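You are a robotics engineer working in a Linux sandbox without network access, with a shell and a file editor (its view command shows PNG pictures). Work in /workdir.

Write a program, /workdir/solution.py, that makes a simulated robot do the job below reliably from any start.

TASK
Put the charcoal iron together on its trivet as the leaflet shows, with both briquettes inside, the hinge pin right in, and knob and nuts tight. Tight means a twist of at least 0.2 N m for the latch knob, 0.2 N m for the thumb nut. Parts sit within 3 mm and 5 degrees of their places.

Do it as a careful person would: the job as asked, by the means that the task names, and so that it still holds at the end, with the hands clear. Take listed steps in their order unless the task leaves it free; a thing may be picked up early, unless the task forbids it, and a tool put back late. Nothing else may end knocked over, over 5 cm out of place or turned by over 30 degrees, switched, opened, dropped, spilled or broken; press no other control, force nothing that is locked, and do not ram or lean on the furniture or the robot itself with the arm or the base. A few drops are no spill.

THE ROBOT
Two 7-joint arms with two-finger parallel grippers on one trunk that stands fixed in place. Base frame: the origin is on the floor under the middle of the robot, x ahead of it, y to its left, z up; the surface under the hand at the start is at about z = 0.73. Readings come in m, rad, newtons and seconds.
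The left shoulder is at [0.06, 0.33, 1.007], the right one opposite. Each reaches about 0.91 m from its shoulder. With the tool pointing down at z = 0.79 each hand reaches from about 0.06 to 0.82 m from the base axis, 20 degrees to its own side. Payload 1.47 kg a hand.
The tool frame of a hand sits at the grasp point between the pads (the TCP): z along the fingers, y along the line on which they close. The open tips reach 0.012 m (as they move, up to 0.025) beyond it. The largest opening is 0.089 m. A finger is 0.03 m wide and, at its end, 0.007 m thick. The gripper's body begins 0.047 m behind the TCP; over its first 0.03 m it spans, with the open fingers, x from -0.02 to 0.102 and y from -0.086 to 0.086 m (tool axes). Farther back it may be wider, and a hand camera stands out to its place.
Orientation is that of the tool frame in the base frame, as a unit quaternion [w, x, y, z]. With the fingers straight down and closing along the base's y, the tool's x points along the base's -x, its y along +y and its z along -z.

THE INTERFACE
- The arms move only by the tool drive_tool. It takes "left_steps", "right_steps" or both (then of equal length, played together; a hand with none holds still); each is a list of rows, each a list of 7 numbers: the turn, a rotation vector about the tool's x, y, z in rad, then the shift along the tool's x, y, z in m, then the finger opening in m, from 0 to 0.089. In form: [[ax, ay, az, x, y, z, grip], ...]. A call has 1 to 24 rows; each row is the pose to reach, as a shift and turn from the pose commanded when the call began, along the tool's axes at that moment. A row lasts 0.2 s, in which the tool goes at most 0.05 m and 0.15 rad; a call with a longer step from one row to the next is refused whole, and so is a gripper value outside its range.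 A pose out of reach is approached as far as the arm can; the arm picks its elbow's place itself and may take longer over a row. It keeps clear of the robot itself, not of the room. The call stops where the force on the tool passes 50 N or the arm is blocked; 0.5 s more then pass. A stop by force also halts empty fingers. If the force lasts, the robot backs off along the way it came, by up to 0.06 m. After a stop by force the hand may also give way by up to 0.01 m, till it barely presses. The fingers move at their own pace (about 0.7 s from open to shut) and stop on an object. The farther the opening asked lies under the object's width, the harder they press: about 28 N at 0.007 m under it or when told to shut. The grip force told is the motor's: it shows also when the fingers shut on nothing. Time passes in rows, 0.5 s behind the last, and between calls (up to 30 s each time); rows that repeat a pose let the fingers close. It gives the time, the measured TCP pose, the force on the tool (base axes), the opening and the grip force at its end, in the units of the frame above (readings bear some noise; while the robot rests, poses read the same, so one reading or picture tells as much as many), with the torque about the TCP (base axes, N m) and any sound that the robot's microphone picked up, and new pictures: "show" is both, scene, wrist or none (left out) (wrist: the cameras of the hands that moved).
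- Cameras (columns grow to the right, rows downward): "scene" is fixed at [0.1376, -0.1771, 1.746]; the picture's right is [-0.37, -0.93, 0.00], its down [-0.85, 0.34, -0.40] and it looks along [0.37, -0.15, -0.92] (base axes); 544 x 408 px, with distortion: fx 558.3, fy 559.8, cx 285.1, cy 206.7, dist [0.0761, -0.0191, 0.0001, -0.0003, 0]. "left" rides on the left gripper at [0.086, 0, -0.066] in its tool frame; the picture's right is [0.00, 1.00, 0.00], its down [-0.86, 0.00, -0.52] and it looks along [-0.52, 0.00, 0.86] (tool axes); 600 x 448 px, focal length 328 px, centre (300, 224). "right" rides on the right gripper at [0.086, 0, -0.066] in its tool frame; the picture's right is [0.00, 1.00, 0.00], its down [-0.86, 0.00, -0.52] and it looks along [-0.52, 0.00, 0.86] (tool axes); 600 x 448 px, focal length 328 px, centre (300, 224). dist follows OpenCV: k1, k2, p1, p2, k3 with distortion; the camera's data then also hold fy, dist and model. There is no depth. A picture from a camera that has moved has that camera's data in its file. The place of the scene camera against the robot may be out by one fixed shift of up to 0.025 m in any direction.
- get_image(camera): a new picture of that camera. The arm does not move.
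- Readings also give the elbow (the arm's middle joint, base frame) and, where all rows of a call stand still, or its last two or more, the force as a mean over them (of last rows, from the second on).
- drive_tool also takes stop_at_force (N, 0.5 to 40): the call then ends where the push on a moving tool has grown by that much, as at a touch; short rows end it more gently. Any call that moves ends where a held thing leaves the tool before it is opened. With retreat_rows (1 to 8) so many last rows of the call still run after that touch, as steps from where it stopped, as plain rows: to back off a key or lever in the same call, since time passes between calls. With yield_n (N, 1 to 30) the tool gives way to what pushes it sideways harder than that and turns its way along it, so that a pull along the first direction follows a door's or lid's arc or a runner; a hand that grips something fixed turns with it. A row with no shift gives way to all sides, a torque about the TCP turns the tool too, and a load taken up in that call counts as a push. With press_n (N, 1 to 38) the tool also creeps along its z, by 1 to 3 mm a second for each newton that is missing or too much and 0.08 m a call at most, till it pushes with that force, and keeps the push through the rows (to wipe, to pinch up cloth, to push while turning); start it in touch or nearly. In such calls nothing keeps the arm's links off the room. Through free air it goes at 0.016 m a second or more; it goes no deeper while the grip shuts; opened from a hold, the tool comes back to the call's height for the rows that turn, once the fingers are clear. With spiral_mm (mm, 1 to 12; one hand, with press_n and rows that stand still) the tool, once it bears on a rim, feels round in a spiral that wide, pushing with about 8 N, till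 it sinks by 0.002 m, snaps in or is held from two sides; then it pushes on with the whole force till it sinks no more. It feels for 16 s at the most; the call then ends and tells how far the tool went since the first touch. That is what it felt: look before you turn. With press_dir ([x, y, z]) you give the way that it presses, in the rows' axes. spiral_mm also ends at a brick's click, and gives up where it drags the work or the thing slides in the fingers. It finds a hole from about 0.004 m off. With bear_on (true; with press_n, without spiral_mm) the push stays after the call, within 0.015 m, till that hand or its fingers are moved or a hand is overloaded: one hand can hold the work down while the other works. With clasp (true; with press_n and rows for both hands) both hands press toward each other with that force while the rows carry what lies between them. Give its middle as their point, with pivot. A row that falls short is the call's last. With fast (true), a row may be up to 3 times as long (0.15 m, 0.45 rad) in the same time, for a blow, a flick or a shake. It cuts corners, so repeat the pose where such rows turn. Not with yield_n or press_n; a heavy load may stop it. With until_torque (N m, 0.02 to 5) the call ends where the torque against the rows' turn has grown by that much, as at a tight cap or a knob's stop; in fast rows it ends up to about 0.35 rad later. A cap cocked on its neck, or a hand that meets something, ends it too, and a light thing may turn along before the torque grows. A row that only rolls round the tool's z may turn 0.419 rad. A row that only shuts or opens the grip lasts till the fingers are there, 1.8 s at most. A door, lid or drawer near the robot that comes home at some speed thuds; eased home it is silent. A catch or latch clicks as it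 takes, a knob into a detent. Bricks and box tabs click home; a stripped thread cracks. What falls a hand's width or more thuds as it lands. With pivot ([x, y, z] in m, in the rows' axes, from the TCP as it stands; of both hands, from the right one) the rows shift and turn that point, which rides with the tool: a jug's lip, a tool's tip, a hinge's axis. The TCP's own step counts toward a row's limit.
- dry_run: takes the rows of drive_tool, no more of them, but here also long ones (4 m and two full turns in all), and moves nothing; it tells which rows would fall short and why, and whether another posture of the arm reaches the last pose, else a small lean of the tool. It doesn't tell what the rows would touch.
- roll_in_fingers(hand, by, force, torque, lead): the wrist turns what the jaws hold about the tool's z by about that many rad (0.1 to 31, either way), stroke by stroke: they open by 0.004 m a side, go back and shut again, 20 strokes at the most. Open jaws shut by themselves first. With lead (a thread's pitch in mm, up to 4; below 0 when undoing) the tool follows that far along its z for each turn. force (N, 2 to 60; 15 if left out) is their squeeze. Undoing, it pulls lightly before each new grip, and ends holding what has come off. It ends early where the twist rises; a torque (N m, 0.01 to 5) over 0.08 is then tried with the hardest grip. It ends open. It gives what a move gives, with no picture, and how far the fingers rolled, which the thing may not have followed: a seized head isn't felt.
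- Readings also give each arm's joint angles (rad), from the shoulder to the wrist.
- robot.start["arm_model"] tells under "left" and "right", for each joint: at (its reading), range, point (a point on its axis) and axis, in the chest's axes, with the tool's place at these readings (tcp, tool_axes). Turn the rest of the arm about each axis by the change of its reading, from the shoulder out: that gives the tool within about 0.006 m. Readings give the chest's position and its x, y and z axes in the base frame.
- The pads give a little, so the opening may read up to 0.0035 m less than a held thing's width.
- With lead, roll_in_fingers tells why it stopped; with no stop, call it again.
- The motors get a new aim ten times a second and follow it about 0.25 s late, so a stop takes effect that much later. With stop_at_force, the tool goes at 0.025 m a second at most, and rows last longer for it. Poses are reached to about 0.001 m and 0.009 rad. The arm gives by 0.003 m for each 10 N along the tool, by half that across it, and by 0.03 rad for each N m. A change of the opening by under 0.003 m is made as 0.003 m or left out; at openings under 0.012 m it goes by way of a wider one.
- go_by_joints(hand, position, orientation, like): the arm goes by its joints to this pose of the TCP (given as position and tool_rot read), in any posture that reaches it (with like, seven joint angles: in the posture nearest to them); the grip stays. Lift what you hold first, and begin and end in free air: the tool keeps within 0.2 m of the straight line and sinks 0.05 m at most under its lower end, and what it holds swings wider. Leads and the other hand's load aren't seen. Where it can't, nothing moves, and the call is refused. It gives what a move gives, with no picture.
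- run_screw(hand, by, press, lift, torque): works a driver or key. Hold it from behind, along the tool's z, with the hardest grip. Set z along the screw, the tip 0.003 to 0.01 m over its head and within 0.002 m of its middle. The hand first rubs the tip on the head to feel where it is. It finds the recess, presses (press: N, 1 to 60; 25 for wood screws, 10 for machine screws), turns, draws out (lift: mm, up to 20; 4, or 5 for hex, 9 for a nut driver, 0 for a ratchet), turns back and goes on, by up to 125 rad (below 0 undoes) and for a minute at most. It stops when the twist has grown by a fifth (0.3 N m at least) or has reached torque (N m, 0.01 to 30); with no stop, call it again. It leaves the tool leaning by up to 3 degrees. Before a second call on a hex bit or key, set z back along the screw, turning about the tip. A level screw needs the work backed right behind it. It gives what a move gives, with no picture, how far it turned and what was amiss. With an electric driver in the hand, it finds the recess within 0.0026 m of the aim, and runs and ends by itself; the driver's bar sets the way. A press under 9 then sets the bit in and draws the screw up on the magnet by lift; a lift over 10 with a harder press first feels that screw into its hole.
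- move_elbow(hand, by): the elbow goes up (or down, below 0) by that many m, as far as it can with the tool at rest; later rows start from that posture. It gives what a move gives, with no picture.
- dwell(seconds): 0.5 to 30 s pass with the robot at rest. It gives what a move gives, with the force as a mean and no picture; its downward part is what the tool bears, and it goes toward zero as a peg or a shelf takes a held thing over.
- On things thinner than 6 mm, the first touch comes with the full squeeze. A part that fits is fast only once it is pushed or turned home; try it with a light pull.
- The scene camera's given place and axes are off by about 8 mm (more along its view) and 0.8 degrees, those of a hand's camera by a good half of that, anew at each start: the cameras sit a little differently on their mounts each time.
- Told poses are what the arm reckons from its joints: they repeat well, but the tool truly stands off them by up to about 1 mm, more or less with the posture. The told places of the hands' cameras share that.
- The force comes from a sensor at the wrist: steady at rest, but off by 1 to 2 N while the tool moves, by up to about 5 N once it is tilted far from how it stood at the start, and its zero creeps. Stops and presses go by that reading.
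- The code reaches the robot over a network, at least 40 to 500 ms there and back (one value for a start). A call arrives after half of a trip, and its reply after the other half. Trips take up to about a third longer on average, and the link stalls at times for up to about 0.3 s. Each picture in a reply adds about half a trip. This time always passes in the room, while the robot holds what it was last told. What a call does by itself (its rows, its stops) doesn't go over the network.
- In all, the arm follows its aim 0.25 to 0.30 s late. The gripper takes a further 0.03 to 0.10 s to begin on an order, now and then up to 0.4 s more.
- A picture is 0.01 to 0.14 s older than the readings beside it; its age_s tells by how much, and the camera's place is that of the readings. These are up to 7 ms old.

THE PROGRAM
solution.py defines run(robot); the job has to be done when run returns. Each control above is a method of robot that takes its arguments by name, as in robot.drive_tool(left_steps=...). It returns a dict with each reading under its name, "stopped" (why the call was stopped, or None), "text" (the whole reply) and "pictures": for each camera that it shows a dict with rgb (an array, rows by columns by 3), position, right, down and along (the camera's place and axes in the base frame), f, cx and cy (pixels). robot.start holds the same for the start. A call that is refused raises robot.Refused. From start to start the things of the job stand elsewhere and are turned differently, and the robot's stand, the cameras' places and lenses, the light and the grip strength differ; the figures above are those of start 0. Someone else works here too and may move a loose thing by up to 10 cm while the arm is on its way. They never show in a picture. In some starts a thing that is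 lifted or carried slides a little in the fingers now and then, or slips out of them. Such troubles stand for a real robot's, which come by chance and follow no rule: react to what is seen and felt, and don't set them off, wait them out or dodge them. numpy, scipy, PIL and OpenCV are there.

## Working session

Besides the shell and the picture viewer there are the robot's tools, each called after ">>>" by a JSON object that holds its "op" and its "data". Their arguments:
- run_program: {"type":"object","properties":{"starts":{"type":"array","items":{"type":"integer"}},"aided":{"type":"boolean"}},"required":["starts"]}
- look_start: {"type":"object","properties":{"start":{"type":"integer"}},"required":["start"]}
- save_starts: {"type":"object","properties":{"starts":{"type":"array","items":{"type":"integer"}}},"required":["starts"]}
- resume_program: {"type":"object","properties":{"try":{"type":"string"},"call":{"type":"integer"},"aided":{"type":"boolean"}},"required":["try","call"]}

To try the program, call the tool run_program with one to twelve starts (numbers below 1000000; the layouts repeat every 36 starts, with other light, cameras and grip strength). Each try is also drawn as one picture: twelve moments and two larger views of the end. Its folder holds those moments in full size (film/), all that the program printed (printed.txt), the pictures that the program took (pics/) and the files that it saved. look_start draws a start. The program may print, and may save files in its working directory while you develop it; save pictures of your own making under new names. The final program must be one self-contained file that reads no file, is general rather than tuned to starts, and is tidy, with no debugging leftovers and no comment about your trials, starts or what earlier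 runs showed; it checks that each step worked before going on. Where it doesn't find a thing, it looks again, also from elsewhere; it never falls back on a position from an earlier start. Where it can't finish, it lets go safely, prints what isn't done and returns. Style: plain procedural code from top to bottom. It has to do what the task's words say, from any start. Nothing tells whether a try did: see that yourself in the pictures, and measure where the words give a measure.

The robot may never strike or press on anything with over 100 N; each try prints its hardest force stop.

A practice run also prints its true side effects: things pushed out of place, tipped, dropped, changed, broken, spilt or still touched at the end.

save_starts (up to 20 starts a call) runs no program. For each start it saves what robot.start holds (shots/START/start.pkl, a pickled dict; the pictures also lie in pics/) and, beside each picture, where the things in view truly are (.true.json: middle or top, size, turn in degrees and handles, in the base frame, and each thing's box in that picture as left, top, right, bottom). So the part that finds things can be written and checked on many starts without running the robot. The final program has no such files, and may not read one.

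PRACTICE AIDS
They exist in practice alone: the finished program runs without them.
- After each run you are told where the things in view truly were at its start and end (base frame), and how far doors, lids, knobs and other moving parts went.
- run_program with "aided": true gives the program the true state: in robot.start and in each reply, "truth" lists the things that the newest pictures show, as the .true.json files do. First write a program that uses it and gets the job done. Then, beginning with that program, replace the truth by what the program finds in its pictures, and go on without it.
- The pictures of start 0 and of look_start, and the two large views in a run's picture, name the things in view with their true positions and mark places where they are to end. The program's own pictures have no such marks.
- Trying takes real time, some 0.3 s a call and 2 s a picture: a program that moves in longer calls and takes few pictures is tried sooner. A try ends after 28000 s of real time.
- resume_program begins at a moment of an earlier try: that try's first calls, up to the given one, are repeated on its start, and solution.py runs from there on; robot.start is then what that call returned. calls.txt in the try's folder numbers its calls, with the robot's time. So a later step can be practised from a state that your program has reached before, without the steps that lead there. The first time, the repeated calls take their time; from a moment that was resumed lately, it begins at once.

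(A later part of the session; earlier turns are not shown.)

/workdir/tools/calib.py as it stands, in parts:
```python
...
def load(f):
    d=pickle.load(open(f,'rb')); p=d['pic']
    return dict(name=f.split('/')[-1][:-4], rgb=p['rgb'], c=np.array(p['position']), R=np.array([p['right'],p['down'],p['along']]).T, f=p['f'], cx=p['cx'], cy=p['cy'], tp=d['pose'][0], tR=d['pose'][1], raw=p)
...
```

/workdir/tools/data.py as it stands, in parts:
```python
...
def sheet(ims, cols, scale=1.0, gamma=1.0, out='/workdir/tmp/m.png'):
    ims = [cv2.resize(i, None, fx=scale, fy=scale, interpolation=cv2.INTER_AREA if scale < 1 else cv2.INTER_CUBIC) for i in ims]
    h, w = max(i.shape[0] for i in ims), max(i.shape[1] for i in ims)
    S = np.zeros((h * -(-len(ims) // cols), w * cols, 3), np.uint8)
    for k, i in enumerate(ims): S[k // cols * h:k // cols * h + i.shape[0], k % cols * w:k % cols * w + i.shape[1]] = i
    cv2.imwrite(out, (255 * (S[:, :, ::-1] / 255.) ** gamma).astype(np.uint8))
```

>>> {"op": "run_program", "data": {"starts": [720,721,722,723,724,725], "aided": false}}

```text
start 720: the program ran to its end; ended at 1262 s after 709 calls; force stops 0; side effects: none; picture: runs/049_start720/film.png
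truly, at the start (base frame, m): fire grate middle [0.538, -0.07, 0.754], turned 160.0 degrees; charcoal briquette middle [0.38, -0.081, 0.748], turned -132.0 degrees; charcoal briquette middle [0.334, -0.291, 0.748], turned 91.0 degrees; iron lid middle [0.591, -0.316, 0.783], turned 87.0 degrees; hinge pin middle [0.487, -0.57, 0.746], turned -90.0 degrees; handle pillar middle [0.383, -0.324, 0.758], turned 15.0 degrees; handle pillar middle [0.345, -0.422, 0.758], turned 32.0 degrees; wooden handle middle [0.314, -0.525, 0.743], turned 111.0 degrees; latch knob middle [0.579, -0.607, 0.745], turned -10.0 degrees; thumb nut middle [0.607, -0.468, 0.737], turned 101.0 degrees; thumb nut middle [0.625, -0.519, 0.737], turned 146.0 degrees; pressure screw middle [0.505, 0.065, 0.767], turned -90.0 degrees; spacer tube middle [0.58, 0.05, 0.764], turned -90.0 degrees; spacer tube middle [0.58, 0.1, 0.764], turned -90.0 degrees; wing nut middle [0.435, 0.095, 0.749], turned -90.0 degrees; thick washer middle [0.515, 0.135, 0.749], turned -90.0 degrees
truly, at the end (base frame, m): fire grate middle [0.46, -0.286, 0.783], turned -90.0 degrees; charcoal briquette middle [0.459, -0.319, 0.788], turned 150.0 degrees; iron lid middle [0.46, -0.293, 0.866], turned -91.0 degrees; hinge pin middle [0.452, -0.194, 0.822], turned -90.0 degrees; handle pillar middle [0.459, -0.33, 0.852], turned -24.0 degrees; handle pillar middle [0.461, -0.23, 0.852], turned 48.0 degrees; wooden handle middle [0.46, -0.28, 0.893], turned 89.0 degrees; latch knob middle [0.459, -0.376, 0.839], turned -132.0 degrees; thumb nut middle [0.459, -0.33, 0.913], turned -124.0 degrees; thumb nut middle [0.46, -0.23, 0.913], turned -53.0 degrees; charcoal iron body middle [0.459, -0.293, 0.791], turned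 -90.0 degrees; wing nut middle [0.435, 0.18, 0.749], turned -90.0 degrees; thick washer middle [0.515, 0.195, 0.749], turned -90.0 degrees; leaflet middle [0.809, -0.156, 0.863], turned -87.0 degrees; coil spring middle [0.58, 0.2, 0.753], turned -90.0 degrees; thick washer middle [0.515, 0.135, 0.749], turned -90.0 degrees
done

start 721: the program ran to its end; ended at 1256 s after 666 calls; force stops 0; side effects: none; picture: runs/049_start721/film.png
truly, at the start (base frame, m): fire grate middle [0.632, -0.018, 0.754], turned -88.0 degrees; charcoal briquette middle [0.366, 0.024, 0.748], turned -61.0 degrees; charcoal briquette middle [0.377, -0.105, 0.748], turned -122.0 degrees; iron lid middle [0.665, -0.227, 0.783], turned -95.0 degrees; hinge pin middle [0.538, -0.52, 0.746], turned -90.0 degrees; handle pillar middle [0.361, -0.348, 0.758], turned 164.0 degrees; handle pillar middle [0.362, -0.203, 0.758], turned -101.0 degrees; wooden handle middle [0.546, -0.582, 0.743], turned -2.0 degrees; latch knob middle [0.504, -0.434, 0.753], turned -62.0 degrees; thumb nut middle [0.63, -0.398, 0.737], turned 112.0 degrees; thumb nut middle [0.726, -0.408, 0.737], turned 62.0 degrees; pressure screw middle [0.555, 0.115, 0.767], turned -90.0 degrees; charcoal iron body middle [0.51, -0.243, 0.791], turned -90.0 degrees; wing nut middle [0.485, 0.145, 0.749], turned -90.0 degrees; spacer tube middle [0.63, 0.1, 0.764], turned -90.0 degrees; spacer tube middle [0.63, 0.15, 0.764], turned -90.0 degrees
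truly, at the end (base frame, m): fire grate middle [0.51, -0.236, 0.783], turned -90.0 degrees; charcoal briquette middle [0.509, -0.269, 0.788], turned -90.0 degrees; charcoal briquette middle [0.509, -0.187, 0.788], turned 150.0 degrees; iron lid middle [0.51, -0.243, 0.866], turned -90.0 degrees; hinge pin middle [0.502, -0.144, 0.822], turned -90.0 degrees; handle pillar middle [0.51, -0.18, 0.852], turned 156.0 degrees; handle pillar middle [0.51, -0.28, 0.852], turned -114.0 degrees; wooden handle middle [0.51, -0.231, 0.893], turned -90.0 degrees; latch knob middle [0.509, -0.326, 0.839], turned -71.0 degrees; thumb nut middle [0.51, -0.28, 0.913], turned 168.0 degrees; thumb nut middle [0.51, -0.18, 0.913], turned 14.0 degrees; charcoal iron body middle [0.509, -0.243, 0.791], turned -90.0 degrees; lower roller middle [0.454, 0.476, 0.759], turned -180.0 degrees; wing nut middle [0.485, 0.23, 0.749], turned -90.0 degrees; crank middle [0.372, 0.18, 0.741], turned 0.0 degrees; thick washer middle [0.565, 0.245, 0.749], turned -90.0 degrees
done

start 722: the program ran to its end; ended at 1250 s after 712 calls; force stops 0; side effects: none; picture: runs/049_start722/film.png
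truly, at the start (base frame, m): fire grate middle [0.64, -0.01, 0.754], turned 82.0 degrees; charcoal briquette middle [0.361, -0.158, 0.748], turned -179.0 degrees; charcoal briquette middle [0.525, -0.001, 0.748], turned -69.0 degrees; iron lid middle [0.65, -0.22, 0.783], turned -104.0 degrees; hinge pin middle [0.538, -0.52, 0.746], turned -90.0 degrees; handle pillar middle [0.406, -0.142, 0.758], turned -23.0 degrees; handle pillar middle [0.668, -0.494, 0.758], turned -47.0 degrees; wooden handle middle [0.377, -0.332, 0.743], turned -79.0 degrees; latch knob middle [0.403, -0.523, 0.745], turned -35.0 degrees; thumb nut middle [0.53, -0.446, 0.745], turned 118.0 degrees; thumb nut middle [0.675, -0.37, 0.737], turned 24.0 degrees; charcoal iron body middle [0.51, -0.243, 0.791], turned -90.0 degrees; pressure screw middle [0.555, 0.115, 0.767], turned -90.0 degrees; wing nut middle [0.485, 0.145, 0.749], turned -90.0 degrees; crank middle [0.372, 0.18, 0.741], turned 0.0 degrees; spacer tube middle [0.63, 0.1, 0.764], turned -90.0 degrees
truly, at the end (base frame, m): fire grate middle [0.51, -0.235, 0.783], turned -90.0 degrees; charcoal briquette middle [0.51, -0.187, 0.788], turned 90.0 degrees; charcoal briquette middle [0.509, -0.268, 0.788], turned -150.0 degrees; iron lid middle [0.509, -0.243, 0.866], turned -91.0 degrees; hinge pin middle [0.503, -0.144, 0.822], turned -91.0 degrees; handle pillar middle [0.51, -0.18, 0.852], turned -30.0 degrees; handle pillar middle [0.509, -0.28, 0.852], turned -113.0 degrees; wooden handle middle [0.51, -0.229, 0.893], turned -91.0 degrees; latch knob middle [0.509, -0.326, 0.839], turned -128.0 degrees; thumb nut middle [0.511, -0.18, 0.913], turned -178.0 degrees; thumb nut middle [0.509, -0.28, 0.913], turned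 -8.0 degrees; charcoal iron body middle [0.51, -0.243, 0.791], turned -91.0 degrees; lower roller middle [0.454, 0.476, 0.759], turned -180.0 degrees; wing nut middle [0.485, 0.23, 0.749], turned -90.0 degrees; crank middle [0.372, 0.18, 0.741], turned 0.0 degrees; leaflet middle [0.872, -0.196, 0.863], turned -91.0 degrees
pillar: it slipped out of the fingers
done

start 723: the program ran to its end; ended at 1235 s after 660 calls; force stops 0; side effects: none; picture: runs/049_start723/film.png
truly, at the start (base frame, m): fire grate middle [0.485, -0.032, 0.754], turned 85.0 degrees; charcoal briquette middle [0.376, -0.089, 0.748], turned 170.0 degrees; charcoal briquette middle [0.309, -0.067, 0.748], turned 110.0 degrees; iron lid middle [0.63, -0.217, 0.783], turned -91.0 degrees; hinge pin middle [0.488, -0.52, 0.746], turned -90.0 degrees; handle pillar middle [0.542, -0.333, 0.758], turned 69.0 degrees; handle pillar middle [0.574, -0.495, 0.758], turned 40.0 degrees; wooden handle middle [0.324, -0.334, 0.743], turned 34.0 degrees; latch knob middle [0.406, -0.505, 0.753], turned -18.0 degrees; thumb nut middle [0.486, -0.396, 0.745], turned 76.0 degrees; thumb nut middle [0.471, -0.451, 0.745], turned -62.0 degrees; pressure screw middle [0.505, 0.115, 0.767], turned -90.0 degrees; spacer tube middle [0.58, 0.1, 0.764], turned -90.0 degrees; wing nut middle [0.435, 0.145, 0.749], turned -90.0 degrees; spacer tube middle [0.58, 0.15, 0.764], turned -90.0 degrees; thick washer middle [0.515, 0.185, 0.749], turned -90.0 degrees
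truly, at the end (base frame, m): fire grate middle [0.459, -0.235, 0.783], turned -90.0 degrees; charcoal briquette middle [0.459, -0.268, 0.788], turned 30.0 degrees; iron lid middle [0.459, -0.243, 0.866], turned -91.0 degrees; hinge pin middle [0.452, -0.144, 0.822], turned -91.0 degrees; handle pillar middle [0.458, -0.28, 0.852], turned 66.0 degrees; wooden handle middle [0.459, -0.23, 0.893], turned 89.0 degrees; latch knob middle [0.459, -0.326, 0.839], turned -69.0 degrees; thumb nut middle [0.459, -0.281, 0.913], turned 156.0 degrees; thumb nut middle [0.46, -0.181, 0.913], turned -3.0 degrees; charcoal iron body middle [0.46, -0.243, 0.791], turned -90.0 degrees; upper roller middle [0.324, 0.49, 0.759], turned -180.0 degrees; lower roller middle [0.404, 0.476, 0.759], turned -180.0 degrees; wing nut middle [0.435, 0.23, 0.749], turned -90.0 degrees; crank middle [0.322, 0.18, 0.741], turned 0.0 degrees; thick washer middle [0.515, 0.245, 0.749], turned -90.0 degrees; leaflet middle [0.805, -0.139, 0.863], turned -92.0 degrees
nut: the fingers didn't close on it
nut: it isn't where it was
done

start 724: the program ran to its end; ended at 1223 s after 691 calls; force stops 0; side effects: none; picture: runs/049_start724/film.png
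truly, at the start (base frame, m): fire grate middle [0.559, -0.011, 0.754], turned 179.0 degrees; charcoal briquette middle [0.385, 0.076, 0.748], turned 61.0 degrees; charcoal briquette middle [0.411, -0.14, 0.748], turned -23.0 degrees; iron lid middle [0.661, -0.421, 0.783], turned -97.0 degrees; hinge pin middle [0.538, -0.52, 0.746], turned -90.0 degrees; handle pillar middle [0.372, -0.44, 0.758], turned 11.0 degrees; handle pillar middle [0.676, -0.141, 0.758], turned -170.0 degrees; wooden handle middle [0.387, -0.268, 0.743], turned 112.0 degrees; latch knob middle [0.451, -0.552, 0.747], turned 62.0 degrees; thumb nut middle [0.452, -0.376, 0.737], turned -90.0 degrees; thumb nut middle [0.518, -0.442, 0.745], turned -101.0 degrees; charcoal iron body middle [0.51, -0.243, 0.791], turned -90.0 degrees; pressure screw middle [0.555, 0.115, 0.767], turned -90.0 degrees; wing nut middle [0.485, 0.145, 0.749], turned -90.0 degrees; spacer tube middle [0.63, 0.1, 0.764], turned -90.0 degrees; spacer tube middle [0.63, 0.15, 0.764], turned -90.0 degrees
truly, at the end (base frame, m): fire grate middle [0.51, -0.235, 0.783], turned -90.0 degrees; charcoal briquette middle [0.509, -0.269, 0.788], turned 30.0 degrees; charcoal briquette middle [0.51, -0.186, 0.788], turned -30.0 degrees; iron lid middle [0.51, -0.243, 0.866], turned -90.0 degrees; hinge pin middle [0.501, -0.144, 0.822], turned -90.0 degrees; handle pillar middle [0.51, -0.28, 0.852], turned 23.0 degrees; handle pillar middle [0.51, -0.18, 0.852], turned 79.0 degrees; wooden handle middle [0.51, -0.229, 0.893], turned 90.0 degrees; latch knob middle [0.509, -0.326, 0.839], turned -71.0 degrees; thumb nut middle [0.509, -0.28, 0.913], turned 61.0 degrees; thumb nut middle [0.51, -0.18, 0.913], turned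 -38.0 degrees; charcoal iron body middle [0.509, -0.242, 0.791], turned -90.0 degrees; upper roller middle [0.374, 0.49, 0.759], turned -180.0 degrees; lower roller middle [0.454, 0.476, 0.759], turned -180.0 degrees; wing nut middle [0.485, 0.23, 0.749], turned -90.0 degrees; crank middle [0.372, 0.18, 0.741], turned 0.0 degrees
done

start 725: the program ran to its end; ended at 1259 s after 741 calls; force stops 0; side effects: none; picture: runs/049_start725/film.png
truly, at the start (base frame, m): fire grate middle [0.711, -0.027, 0.754], turned 169.0 degrees; charcoal briquette middle [0.51, 0.053, 0.748], turned 177.0 degrees; charcoal briquette middle [0.472, -0.049, 0.748], turned 45.0 degrees; iron lid middle [0.752, -0.29, 0.783], turned -85.0 degrees; hinge pin middle [0.638, -0.52, 0.746], turned -90.0 degrees; handle pillar middle [0.499, -0.177, 0.758], turned -119.0 degrees; handle pillar middle [0.482, -0.374, 0.758], turned 163.0 degrees; wooden handle middle [0.481, -0.487, 0.743], turned -99.0 degrees; latch knob middle [0.557, -0.453, 0.753], turned 39.0 degrees; thumb nut middle [0.635, -0.422, 0.745], turned -78.0 degrees; thumb nut middle [0.67, -0.472, 0.745], turned 45.0 degrees; charcoal iron body middle [0.61, -0.243, 0.791], turned -90.0 degrees; pressure screw middle [0.655, 0.115, 0.767], turned -90.0 degrees; wing nut middle [0.585, 0.145, 0.749], turned -90.0 degrees; crank middle [0.472, 0.18, 0.741], turned 0.0 degrees; spacer tube middle [0.73, 0.1, 0.764], turned -90.0 degrees
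truly, at the end (base frame, m): fire grate middle [0.61, -0.236, 0.783], turned -90.0 degrees; charcoal briquette middle [0.61, -0.269, 0.788], turned 150.0 degrees; charcoal briquette middle [0.61, -0.186, 0.788], turned -30.0 degrees; iron lid middle [0.61, -0.243, 0.866], turned -90.0 degrees; hinge pin middle [0.602, -0.144, 0.822], turned -90.0 degrees; handle pillar middle [0.61, -0.28, 0.852], turned 35.0 degrees; handle pillar middle [0.61, -0.18, 0.852], turned 158.0 degrees; wooden handle middle [0.611, -0.23, 0.893], turned 90.0 degrees; latch knob middle [0.609, -0.326, 0.839], turned -10.0 degrees; thumb nut middle [0.61, -0.28, 0.913], turned -80.0 degrees; thumb nut middle [0.61, -0.18, 0.913], turned 121.0 degrees; charcoal iron body middle [0.61, -0.243, 0.791], turned -90.0 degrees; leaflet middle [0.932, -0.179, 0.863], turned -89.0 degrees; upper roller middle [0.474, 0.49, 0.759], turned -180.0 degrees; crank middle [0.472, 0.18, 0.741], turned 0.0 degrees; lower roller middle [0.554, 0.476, 0.759], turned -180.0 degrees
briquette: it isn't where it was
pillar: it slipped out of the fingers
done
```

```bash
cd /workdir && for s in 720 723; do ls runs/049_start$s/pics/*right.png | xargs -n1 basename | cut -c1-3 | tr '\n' ' '; echo; done; ls runs/049_start723/film
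```

```text
000 006 009 013 017 020 023 026 029 031 035 037 040 045 050 054 058 061 064 070 075 089 092 095 101 103 105 109 122 125 127 133 137 139 142 156 159 161 167 175 206 209 211 216 221 223 226 245 248 250 256 269 272 274 280 283 285 288 451 453 455 460 463 466 469 481 483 485 491 494 496 499 513 515 517 519 521 523 525 530 533 536 539 551 553 555 557 559 565 570 572 575 667 669 671 676 682 684 687 
000 006 009 013 017 020 023 028 030 033 036 039 042 046 050 054 061 064 067 073 080 095 098 101 107 111 113 116 130 134 136 142 146 149 152 167 170 172 178 182 197 199 201 207 212 215 219 237 240 242 247 252 254 257 392 394 396 401 406 408 412 425 427 430 435 438 440 443 462 464 466 471 475 477 480 492 494 496 502 507 509 512 602 605 607 616 619 621 623 625 627 629 633 635 637 643 647 649 652 
00_0s.png
01_35s.png
02_80s.png
03_158s.png
04_218s.png
05_307s.png
06_423s.png
07_578s.png
08_752s.png
09_930s.png
10_1086s.png
11_1235s.png
```

View /workdir/runs/049_start723/film.png

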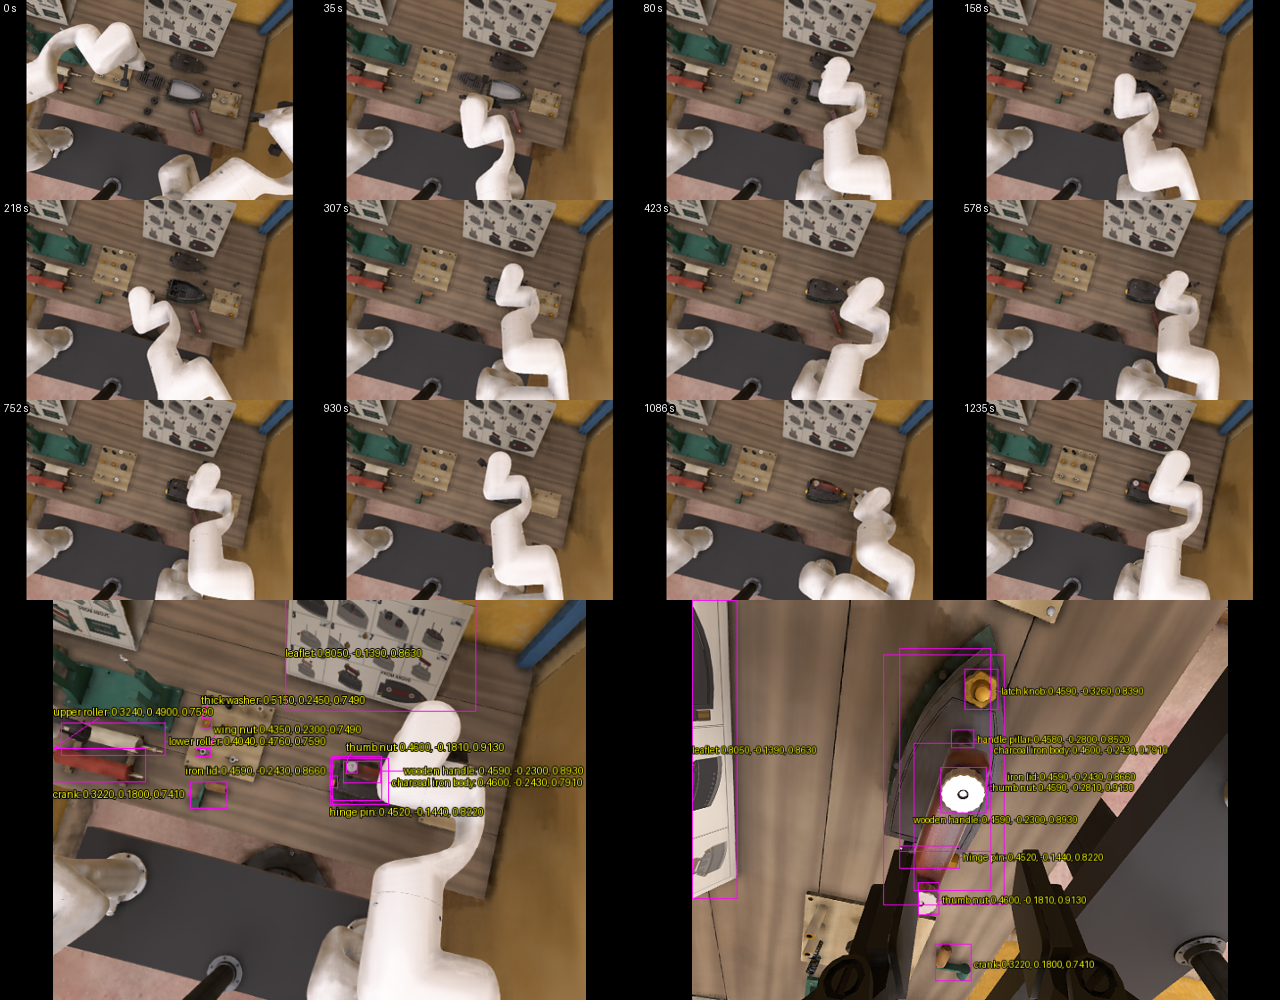

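```bash
cd /workdir && cat > tools/sheet.py <<'E'
import sys
from PIL import Image, ImageDraw
items=[a.split(':') for a in sys.argv[1:]]
cells=[(r,int(n)) for r,ns in items for n in ns.split(',')]
W,H=400,299
cols=min(4,len(cells))
im=Image.new('RGB',(W*cols,H*((len(cells)+cols-1)//cols)))
for k,(r,n) in enumerate(cells):
    p=Image.open(f'runs/{r}/pics/{n:03d}_right.png').convert('RGB').resize((W,H))
    ImageDraw.Draw(p).text((4,4),f'{r} pic {n}',fill=(255,255,0))
    im.paste(p,((k%cols)*W,(k//cols)*H))
im.save('tmp/sheet.png')
E
python3 tools/sheet.py 049_start723:152,167,462,475 049_start720:139,142,156,159
```

```text
(no output)
```

View /workdir/tmp/sheet.png

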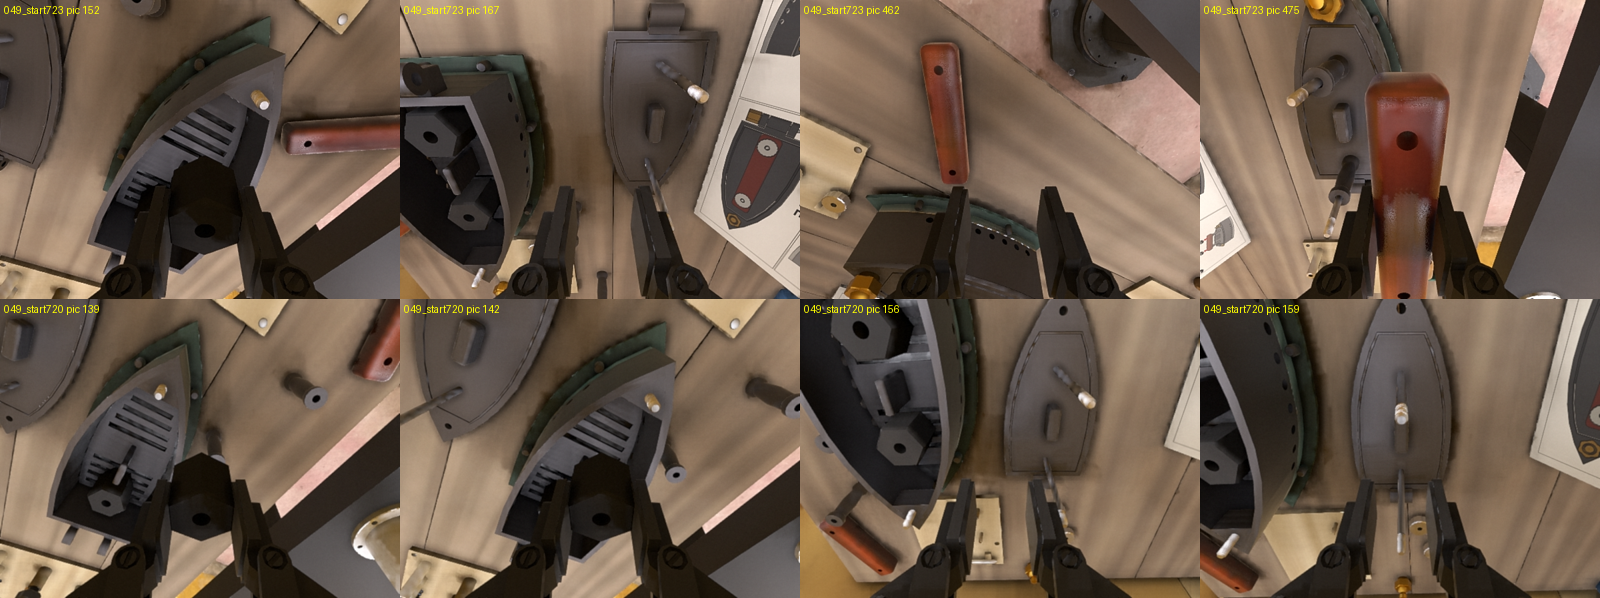

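>>> {"op": "run_program", "data": {"starts": [726,727,728,729,730,731], "aided": false}}

```text
start 726: the program ran to its end; ended at 2105 s after 1020 calls; force stops 0; side effects: none; picture: runs/050_start726/film.png
truly, at the start (base frame, m): fire grate middle [0.452, -0.066, 0.754], turned -90.0 degrees; charcoal briquette middle [0.32, -0.042, 0.748], turned 178.0 degrees; charcoal briquette middle [0.313, -0.178, 0.748], turned 134.0 degrees; iron lid middle [0.591, -0.329, 0.783], turned -84.0 degrees; hinge pin middle [0.487, -0.57, 0.746], turned -90.0 degrees; handle pillar middle [0.341, -0.279, 0.758], turned 48.0 degrees; handle pillar middle [0.365, -0.372, 0.758], turned 72.0 degrees; wooden handle middle [0.298, -0.386, 0.743], turned -104.0 degrees; latch knob middle [0.405, -0.536, 0.753], turned 37.0 degrees; thumb nut middle [0.422, -0.434, 0.742], turned -69.0 degrees; thumb nut middle [0.458, -0.506, 0.745], turned 165.0 degrees; pressure screw middle [0.505, 0.065, 0.767], turned -90.0 degrees; charcoal iron body middle [0.46, -0.293, 0.791], turned -90.0 degrees; wing nut middle [0.435, 0.095, 0.749], turned -90.0 degrees; spacer tube middle [0.58, 0.05, 0.764], turned -90.0 degrees; crank middle [0.322, 0.13, 0.741], turned 0.0 degrees
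truly, at the end (base frame, m): fire grate middle [0.46, -0.286, 0.783], turned -91.0 degrees; charcoal briquette middle [0.461, -0.236, 0.788], turned 89.0 degrees; charcoal briquette middle [0.459, -0.318, 0.788], turned 29.0 degrees; iron lid middle [0.459, -0.293, 0.866], turned -91.0 degrees; hinge pin middle [0.453, -0.194, 0.822], turned -91.0 degrees; handle pillar middle [0.461, -0.23, 0.852], turned 20.0 degrees; handle pillar middle [0.459, -0.331, 0.852], turned 112.0 degrees; wooden handle middle [0.46, -0.28, 0.893], turned 89.0 degrees; latch knob middle [0.459, -0.376, 0.839], turned -12.0 degrees; thumb nut middle [0.459, -0.33, 0.913], turned 102.0 degrees; thumb nut middle [0.46, -0.23, 0.913], turned -136.0 degrees; charcoal iron body middle [0.46, -0.293, 0.791], turned -91.0 degrees; upper roller middle [0.324, 0.44, 0.759], turned 180.0 degrees; lower roller middle [0.404, 0.425, 0.759], turned 180.0 degrees; wing nut middle [0.435, 0.18, 0.749], turned -90.0 degrees; thick washer middle [0.515, 0.195, 0.749], turned -90.0 degrees
nut: it slipped out of the fingers
nut: it isn't where it was
nut: what lies there is something else
nut: what lies there is something else
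nut: it isn't where it was
nut: it isn't where it was
nut: it isn't where it was
done

start 727: the program ran to its end; ended at 1111 s after 617 calls; force stops 0; side effects: none; picture: runs/050_start727/film.png
truly, at the start (base frame, m): fire grate middle [0.597, -0.116, 0.754], turned -88.0 degrees; charcoal briquette middle [0.46, -0.122, 0.748], turned 157.0 degrees; charcoal briquette middle [0.441, -0.316, 0.748], turned 78.0 degrees; iron lid middle [0.703, -0.376, 0.783], turned 76.0 degrees; hinge pin middle [0.588, -0.62, 0.746], turned -90.0 degrees; handle pillar middle [0.452, -0.643, 0.758], turned 12.0 degrees; handle pillar middle [0.746, -0.568, 0.758], turned 127.0 degrees; wooden handle middle [0.421, -0.534, 0.743], turned 128.0 degrees; latch knob middle [0.523, -0.611, 0.753], turned -95.0 degrees; thumb nut middle [0.566, -0.515, 0.745], turned -81.0 degrees; thumb nut middle [0.533, -0.568, 0.745], turned -90.0 degrees; pressure screw middle [0.605, 0.015, 0.767], turned -90.0 degrees; wing nut middle [0.535, 0.045, 0.749], turned -90.0 degrees; crank middle [0.422, 0.08, 0.741], turned 0.0 degrees; wing nut middle [0.535, 0.13, 0.749], turned -90.0 degrees; thick washer middle [0.615, 0.085, 0.749], turned -90.0 degrees
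truly, at the end (base frame, m): fire grate middle [0.56, -0.335, 0.783], turned -90.0 degrees; charcoal briquette middle [0.56, -0.286, 0.788], turned 90.0 degrees; charcoal briquette middle [0.56, -0.368, 0.788], turned 30.0 degrees; iron lid middle [0.56, -0.343, 0.866], turned -90.0 degrees; hinge pin middle [0.552, -0.244, 0.822], turned -90.0 degrees; handle pillar middle [0.561, -0.38, 0.852], turned 0.0 degrees; handle pillar middle [0.561, -0.28, 0.852], turned 113.0 degrees; wooden handle middle [0.561, -0.329, 0.893], turned 89.0 degrees; latch knob middle [0.56, -0.426, 0.839], turned 110.0 degrees; thumb nut middle [0.56, -0.38, 0.913], turned -7.0 degrees; thumb nut middle [0.56, -0.28, 0.913], turned -31.0 degrees; charcoal iron body middle [0.56, -0.343, 0.791], turned -90.0 degrees; upper roller middle [0.424, 0.39, 0.759], turned -180.0 degrees; lower roller middle [0.504, 0.376, 0.759], turned -180.0 degrees; leaflet middle [0.918, -0.276, 0.863], turned -89.0 degrees
done

start 728: the program ran to its end; ended at 1362 s after 710 calls; force stops 1, the hardest at 50 N; side effects: none; picture: runs/050_start728/film.png
truly, at the start (base frame, m): fire grate middle [0.6, -0.112, 0.754], turned 172.0 degrees; charcoal briquette middle [0.353, 0.034, 0.748], turned 13.0 degrees; charcoal briquette middle [0.427, -0.122, 0.748], turned 60.0 degrees; iron lid middle [0.661, -0.355, 0.783], turned -86.0 degrees; hinge pin middle [0.538, -0.57, 0.746], turned -90.0 degrees; handle pillar middle [0.375, -0.325, 0.758], turned 23.0 degrees; handle pillar middle [0.348, -0.518, 0.758], turned 49.0 degrees; wooden handle middle [0.382, -0.599, 0.743], turned -145.0 degrees; latch knob middle [0.48, -0.497, 0.753], turned -102.0 degrees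; thumb nut middle [0.463, -0.43, 0.739], turned -98.0 degrees; thumb nut middle [0.403, -0.47, 0.737], turned 176.0 degrees; pressure screw middle [0.555, 0.065, 0.767], turned -90.0 degrees; wing nut middle [0.485, 0.095, 0.749], turned -90.0 degrees; crank middle [0.372, 0.13, 0.741], turned 0.0 degrees; charcoal iron body middle [0.51, -0.293, 0.791], turned -90.0 degrees; spacer tube middle [0.63, 0.05, 0.764], turned -90.0 degrees
truly, at the end (base frame, m): fire grate middle [0.509, -0.284, 0.783], turned -92.0 degrees; charcoal briquette middle [0.518, -0.238, 0.788], turned -28.0 degrees; charcoal briquette middle [0.522, -0.319, 0.788], turned 39.0 degrees; iron lid middle [0.51, -0.293, 0.866], turned -91.0 degrees; hinge pin middle [0.504, -0.193, 0.822], turned -91.0 degrees; handle pillar middle [0.51, -0.33, 0.852], turned 21.0 degrees; handle pillar middle [0.511, -0.23, 0.852], turned 66.0 degrees; wooden handle middle [0.51, -0.28, 0.893], turned 89.0 degrees; latch knob middle [0.508, -0.375, 0.839], turned 169.0 degrees; thumb nut middle [0.51, -0.33, 0.913], turned 66.0 degrees; thumb nut middle [0.512, -0.23, 0.913], turned -116.0 degrees; charcoal iron body middle [0.51, -0.292, 0.791], turned -91.0 degrees; lower roller middle [0.454, 0.426, 0.759], turned -180.0 degrees; leaflet middle [0.844, -0.193, 0.863], turned -87.0 degrees; wing nut middle [0.485, 0.18, 0.749], turned -90.0 degrees; crank middle [0.372, 0.13, 0.741], turned 0.0 degrees
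briquette: it isn't where it was
nut: the hand met something
nut: it isn't where it was
done

start 729: the program ran to its end; ended at 1260 s after 711 calls; force stops 0; side effects: none; picture: runs/050_start729/film.png
truly, at the start (base frame, m): fire grate middle [0.469, -0.085, 0.754], turned -67.0 degrees; charcoal briquette middle [0.358, -0.061, 0.748], turned 53.0 degrees; charcoal briquette middle [0.324, -0.276, 0.748], turned -114.0 degrees; iron lid middle [0.632, -0.302, 0.783], turned -94.0 degrees; hinge pin middle [0.537, -0.57, 0.746], turned -90.0 degrees; handle pillar middle [0.345, -0.33, 0.758], turned -47.0 degrees; handle pillar middle [0.405, -0.36, 0.758], turned 150.0 degrees; wooden handle middle [0.367, -0.476, 0.743], turned 66.0 degrees; latch knob middle [0.415, -0.592, 0.745], turned 157.0 degrees; thumb nut middle [0.503, -0.463, 0.745], turned -89.0 degrees; thumb nut middle [0.554, -0.479, 0.745], turned 61.0 degrees; pressure screw middle [0.555, 0.065, 0.767], turned -90.0 degrees; wing nut middle [0.485, 0.095, 0.749], turned -90.0 degrees; spacer tube middle [0.63, 0.05, 0.764], turned -90.0 degrees; charcoal iron body middle [0.51, -0.293, 0.791], turned -90.0 degrees; crank middle [0.372, 0.13, 0.741], turned 0.0 degrees
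truly, at the end (base frame, m): fire grate middle [0.51, -0.285, 0.783], turned -91.0 degrees; charcoal briquette middle [0.51, -0.319, 0.788], turned -30.0 degrees; iron lid middle [0.51, -0.293, 0.866], turned -91.0 degrees; hinge pin middle [0.503, -0.194, 0.822], turned -90.0 degrees; handle pillar middle [0.512, -0.23, 0.852], turned -49.0 degrees; handle pillar middle [0.51, -0.33, 0.852], turned -174.0 degrees; wooden handle middle [0.511, -0.28, 0.893], turned -91.0 degrees; latch knob middle [0.509, -0.376, 0.839], turned 113.0 degrees; thumb nut middle [0.511, -0.23, 0.913], turned 7.0 degrees; thumb nut middle [0.51, -0.33, 0.913], turned -177.0 degrees; charcoal iron body middle [0.51, -0.293, 0.791], turned -91.0 degrees; upper roller middle [0.374, 0.44, 0.759], turned 180.0 degrees; lower roller middle [0.454, 0.425, 0.759], turned 180.0 degrees; leaflet middle [0.809, -0.207, 0.863], turned -93.0 degrees; wing nut middle [0.485, 0.18, 0.749], turned -90.0 degrees; crank middle [0.372, 0.13, 0.741], turned 0.0 degrees
lid: it slipped out of the fingers
done

start 730: the program ran to its end; ended at 1214 s after 619 calls; force stops 0; side effects: none; picture: runs/050_start730/film.png
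truly, at the start (base frame, m): fire grate middle [0.462, -0.141, 0.754], turned -153.0 degrees; charcoal briquette middle [0.286, -0.081, 0.748], turned -85.0 degrees; charcoal briquette middle [0.29, -0.166, 0.748], turned 95.0 degrees; iron lid middle [0.528, -0.348, 0.783], turned -93.0 degrees; hinge pin middle [0.437, -0.62, 0.746], turned -90.0 degrees; handle pillar middle [0.251, -0.515, 0.758], turned 104.0 degrees; handle pillar middle [0.275, -0.474, 0.758], turned 121.0 degrees; wooden handle middle [0.277, -0.315, 0.743], turned -52.0 degrees; latch knob middle [0.424, -0.559, 0.753], turned -103.0 degrees; thumb nut middle [0.327, -0.468, 0.737], turned -156.0 degrees; thumb nut middle [0.374, -0.562, 0.745], turned 35.0 degrees; charcoal iron body middle [0.41, -0.343, 0.791], turned -90.0 degrees; pressure screw middle [0.455, 0.015, 0.767], turned -90.0 degrees; wing nut middle [0.385, 0.045, 0.749], turned -90.0 degrees; spacer tube middle [0.53, 0.0, 0.764], turned -90.0 degrees; spacer tube middle [0.53, 0.05, 0.764], turned -90.0 degrees
truly, at the end (base frame, m): fire grate middle [0.41, -0.335, 0.783], turned -90.0 degrees; charcoal briquette middle [0.409, -0.368, 0.788], turned -150.0 degrees; charcoal briquette middle [0.409, -0.287, 0.788], turned -30.0 degrees; iron lid middle [0.41, -0.343, 0.866], turned -90.0 degrees; handle pillar middle [0.41, -0.28, 0.852], turned 81.0 degrees; handle pillar middle [0.41, -0.38, 0.852], turned 158.0 degrees; wooden handle middle [0.41, -0.33, 0.893], turned -90.0 degrees; latch knob middle [0.409, -0.426, 0.839], turned 169.0 degrees; thumb nut middle [0.41, -0.28, 0.913], turned -79.0 degrees; thumb nut middle [0.409, -0.38, 0.913], turned 81.0 degrees; charcoal iron body middle [0.409, -0.343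, 0.791], turned -90.0 degrees; lower roller middle [0.354, 0.375, 0.759], turned 180.0 degrees; upper roller middle [0.274, 0.39, 0.759], turned 180.0 degrees; wing nut middle [0.385, 0.13, 0.749], turned -90.0 degrees; thick washer middle [0.465, 0.145, 0.749], turned -90.0 degrees; leaflet middle [0.737, -0.151, 0.863], turned -81.0 degrees
done

start 731: the program ran to its end; ended at 1442 s after 719 calls; force stops 0; side effects: none; picture: runs/050_start731/film.png
truly, at the start (base frame, m): fire grate middle [0.636, -0.044, 0.754], turned 83.0 degrees; charcoal briquette middle [0.443, -0.02, 0.748], turned 74.0 degrees; charcoal briquette middle [0.492, -0.126, 0.748], turned 112.0 degrees; iron lid middle [0.75, -0.267, 0.783], turned -106.0 degrees; hinge pin middle [0.637, -0.52, 0.746], turned -90.0 degrees; handle pillar middle [0.591, -0.436, 0.766], turned -87.0 degrees; handle pillar middle [0.427, -0.558, 0.758], turned -37.0 degrees; wooden handle middle [0.513, -0.376, 0.743], turned -95.0 degrees; latch knob middle [0.475, -0.52, 0.745], turned -29.0 degrees; thumb nut middle [0.646, -0.477, 0.745], turned -137.0 degrees; thumb nut middle [0.72, -0.534, 0.737], turned 42.0 degrees; crank middle [0.472, 0.18, 0.741], turned 0.0 degrees; wing nut middle [0.585, 0.145, 0.749], turned -90.0 degrees; pressure screw middle [0.655, 0.115, 0.767], turned -90.0 degrees; charcoal iron body middle [0.61, -0.243, 0.791], turned -90.0 degrees
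truly, at the end (base frame, m): fire grate middle [0.61, -0.236, 0.783], turned -91.0 degrees; charcoal briquette middle [0.61, -0.187, 0.788], turned 30.0 degrees; charcoal briquette middle [0.609, -0.27, 0.788], turned 90.0 degrees; iron lid middle [0.61, -0.243, 0.866], turned -91.0 degrees; hinge pin middle [0.603, -0.144, 0.822], turned -90.0 degrees; handle pillar middle [0.611, -0.181, 0.852], turned -67.0 degrees; handle pillar middle [0.61, -0.281, 0.852], turned -115.0 degrees; wooden handle middle [0.611, -0.23, 0.893], turned -91.0 degrees; latch knob middle [0.609, -0.326, 0.839], turned -130.0 degrees; thumb nut middle [0.61, -0.28, 0.913], turned -171.0 degrees; thumb nut middle [0.611, -0.18, 0.913], turned 28.0 degrees; charcoal iron body middle [0.61, -0.243, 0.791], turned -90.0 degrees; leaflet middle [0.957, -0.173, 0.863], turned -94.0 degrees; crank middle [0.472, 0.18, 0.741], turned 0.0 degrees; lower roller middle [0.554, 0.475, 0.759], turned 180.0 degrees; wing nut middle [0.585, 0.23, 0.749], turned -90.0 degrees
briquette: it slipped out of the fingers
done
```

```bash
cd /workdir && md5sum solution.py tmp/final_044.py && cat runs/050_start728/printed.txt && grep -v "drive_tool$" runs/050_start728/calls.txt | head -20; ls runs/050_start728/pics/*right.png | xargs -n1 basename | cut -c1-3 | tr '\n' ' '; echo; ls src; cat tools/build.py; cat runs/050_start728/pics/006_right.json | head -c 900
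```

```text
a3e15396a6c86e9990914f0a4541ff42  solution.py
a3e15396a6c86e9990914f0a4541ff42  tmp/final_044.py
briquette: it isn't where it was
nut: the hand met something
nut: it isn't where it was
done
171 347.1 s move_elbow
181 364.9 s move_elbow
000 006 009 012 015 019 022 025 028 031 034 037 040 045 049 053 057 060 063 069 074 089 093 095 101 105 107 110 123 127 129 131 134 136 138 140 142 145 148 151 156 159 161 164 175 179 181 186 190 203 206 208 214 220 223 226 247 249 251 257 261 263 266 404 406 408 413 417 419 422 438 441 443 449 452 454 457 474 476 478 483 487 489 492 508 511 518 521 523 528 532 534 537 627 630 632 634 636 638 640 643 646 648 654 664 667 669 674 677 679 682 
1_geometry.py
2_shapes.py
3_vision.py
4_search.py
5_motion.py
6_finding.py
7_paths.py
8_grips.py
9_job.py
import sys, glob
fs = sorted(glob.glob('/workdir/src/*.py')) + ['/workdir/dev/' + f + '.py' for f in sys.argv[1:]]
open('/workdir/solution.py', 'w').write(''.join(open(f).read() for f in fs))
compile(open('/workdir/solution.py').read(), 'solution.py', 'exec')
{"position": [0.4272, -0.46, 1.0564], "right": [0.0011, -1.0, -0.0013], "down": [-0.96, -0.0014, 0.2799], "along": [-0.2799, 0.001, -0.96], "f": 328.3, "cx": 300.0, "cy": 224.0, "age_s": 0.045}
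```

View /workdir/runs/050_start728/film.png

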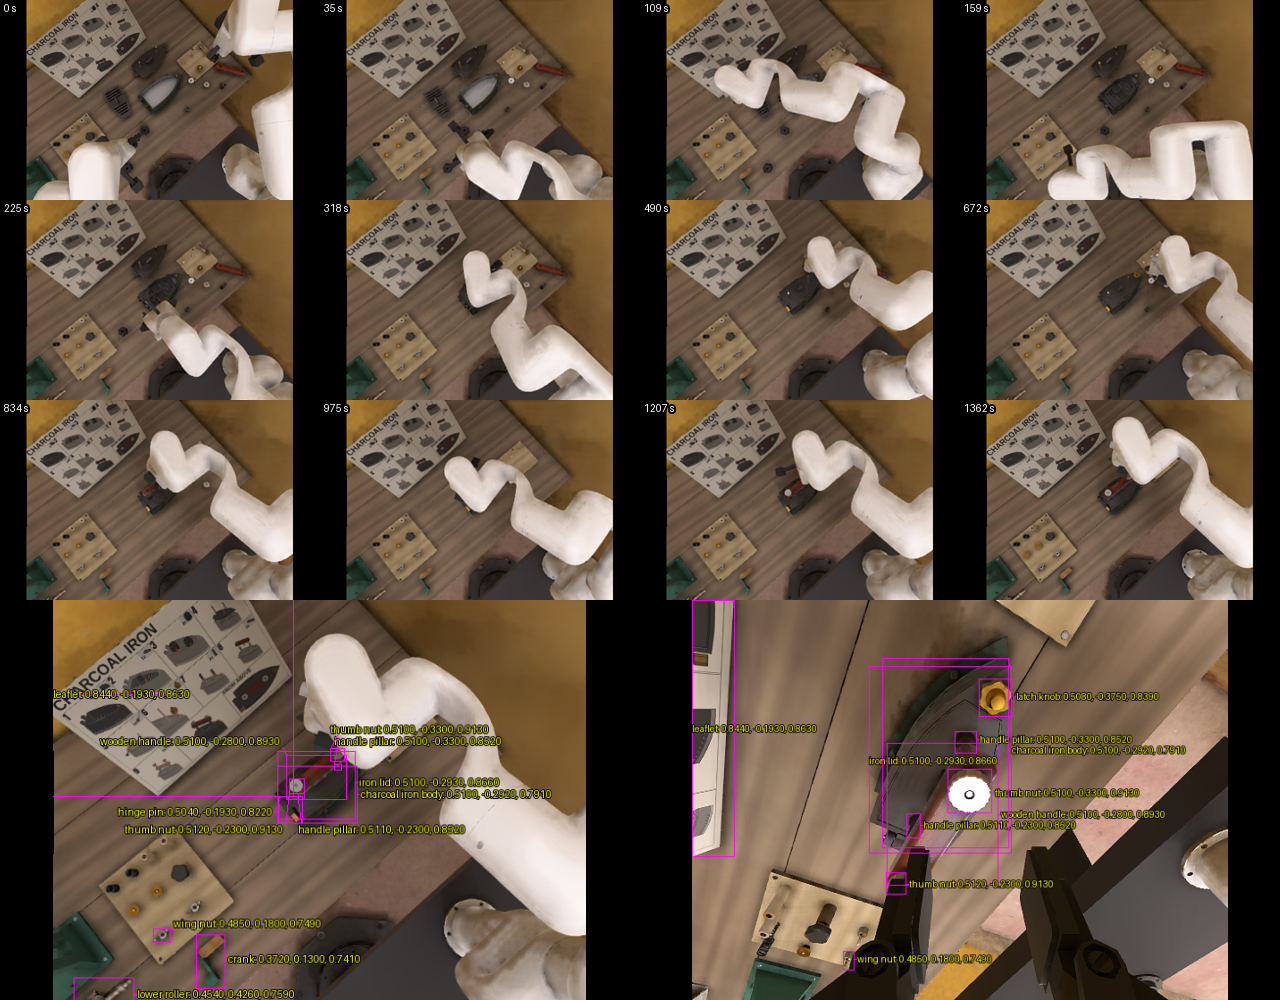

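```bash
cd /workdir && python3 tools/sheet.py 050_start728:203,508,511,518,521,627,630,632,643,646,648,654 && sed -n 484,520p runs/050_start728/calls.txt | tr '\n' ';' | sed 's/ drive_tool//g'; echo; python3 - <<'E'
import json
for n in (489,492,508,511,518,521,523,627,630,632,634,643,646,648,654,664):
    d=json.load(open(f'/workdir/runs/050_start728/pics/{n:03d}_right.json')); print(n,d['position'],d['along'])
E
```

```text
484 916.3 s;485 917.4 s;486 918.4 s;487 920.1 s;488 924.7 s;489 926.7 s;490 928.6 s;491 929.8 s;492 931.9 s;493 934.5 s;494 936.0 s;495 938.2 s;496 940.7 s;497 942.1 s;498 944.2 s;499 946.8 s;500 948.1 s;501 950.3 s;502 952.8 s;503 954.6 s;504 956.7 s;505 959.3 s;506 960.6 s;507 963.0 s;508 965.5 s;509 967.0 s;510 969.2 s;511 971.7 s;512 973.3 s;513 975.4 s;514 978.0 s;515 979.5 s;516 981.7 s;517 984.2 s;518 985.8 s;519 987.9 s;520 990.5 s;
489 [0.5656, -0.3776, 1.0175] [0.0075, 0.6313, -0.7755]
492 [0.5108, -0.377, 1.0138] [0.0077, 0.6313, -0.7755]
508 [0.3694, -0.4081, 0.946] [0.3679, 0.1659, -0.915]
511 [0.4089, -0.4514, 0.9315] [0.3386, 0.1884, -0.9219]
518 [0.5046, -0.4599, 0.9376] [-0.4692, 0.2137, -0.8568]
521 [0.4833, -0.5052, 0.9134] [-0.4687, 0.2164, -0.8565]
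523 [0.4831, -0.5052, 0.8632] [-0.4684, 0.2166, -0.8566]
627 [0.5274, -0.328, 0.9529] [-0.4135, -0.216, -0.8845]
630 [0.4299, -0.5104, 1.0565] [-0.2673, 0.0025, -0.9636]
632 [0.5144, -0.51, 1.0703] [-0.0042, 0.0004, -1.0]
634 [0.5135, -0.4306, 1.0698] [-0.0036, 0.0008, -1.0]
643 [0.3826, -0.4808, 0.9503] [0.1811, 0.4068, -0.8954]
646 [0.4364, -0.4874, 0.9351] [0.1498, 0.3518, -0.924]
648 [0.4359, -0.4994, 0.8824] [0.157, 0.3766, -0.913]
654 [0.4338, -0.5033, 0.8617] [0.1819, 0.3725, -0.91]
664 [0.4725, -0.5205, 0.9374] [-0.4499, 0.2558, -0.8557]
```

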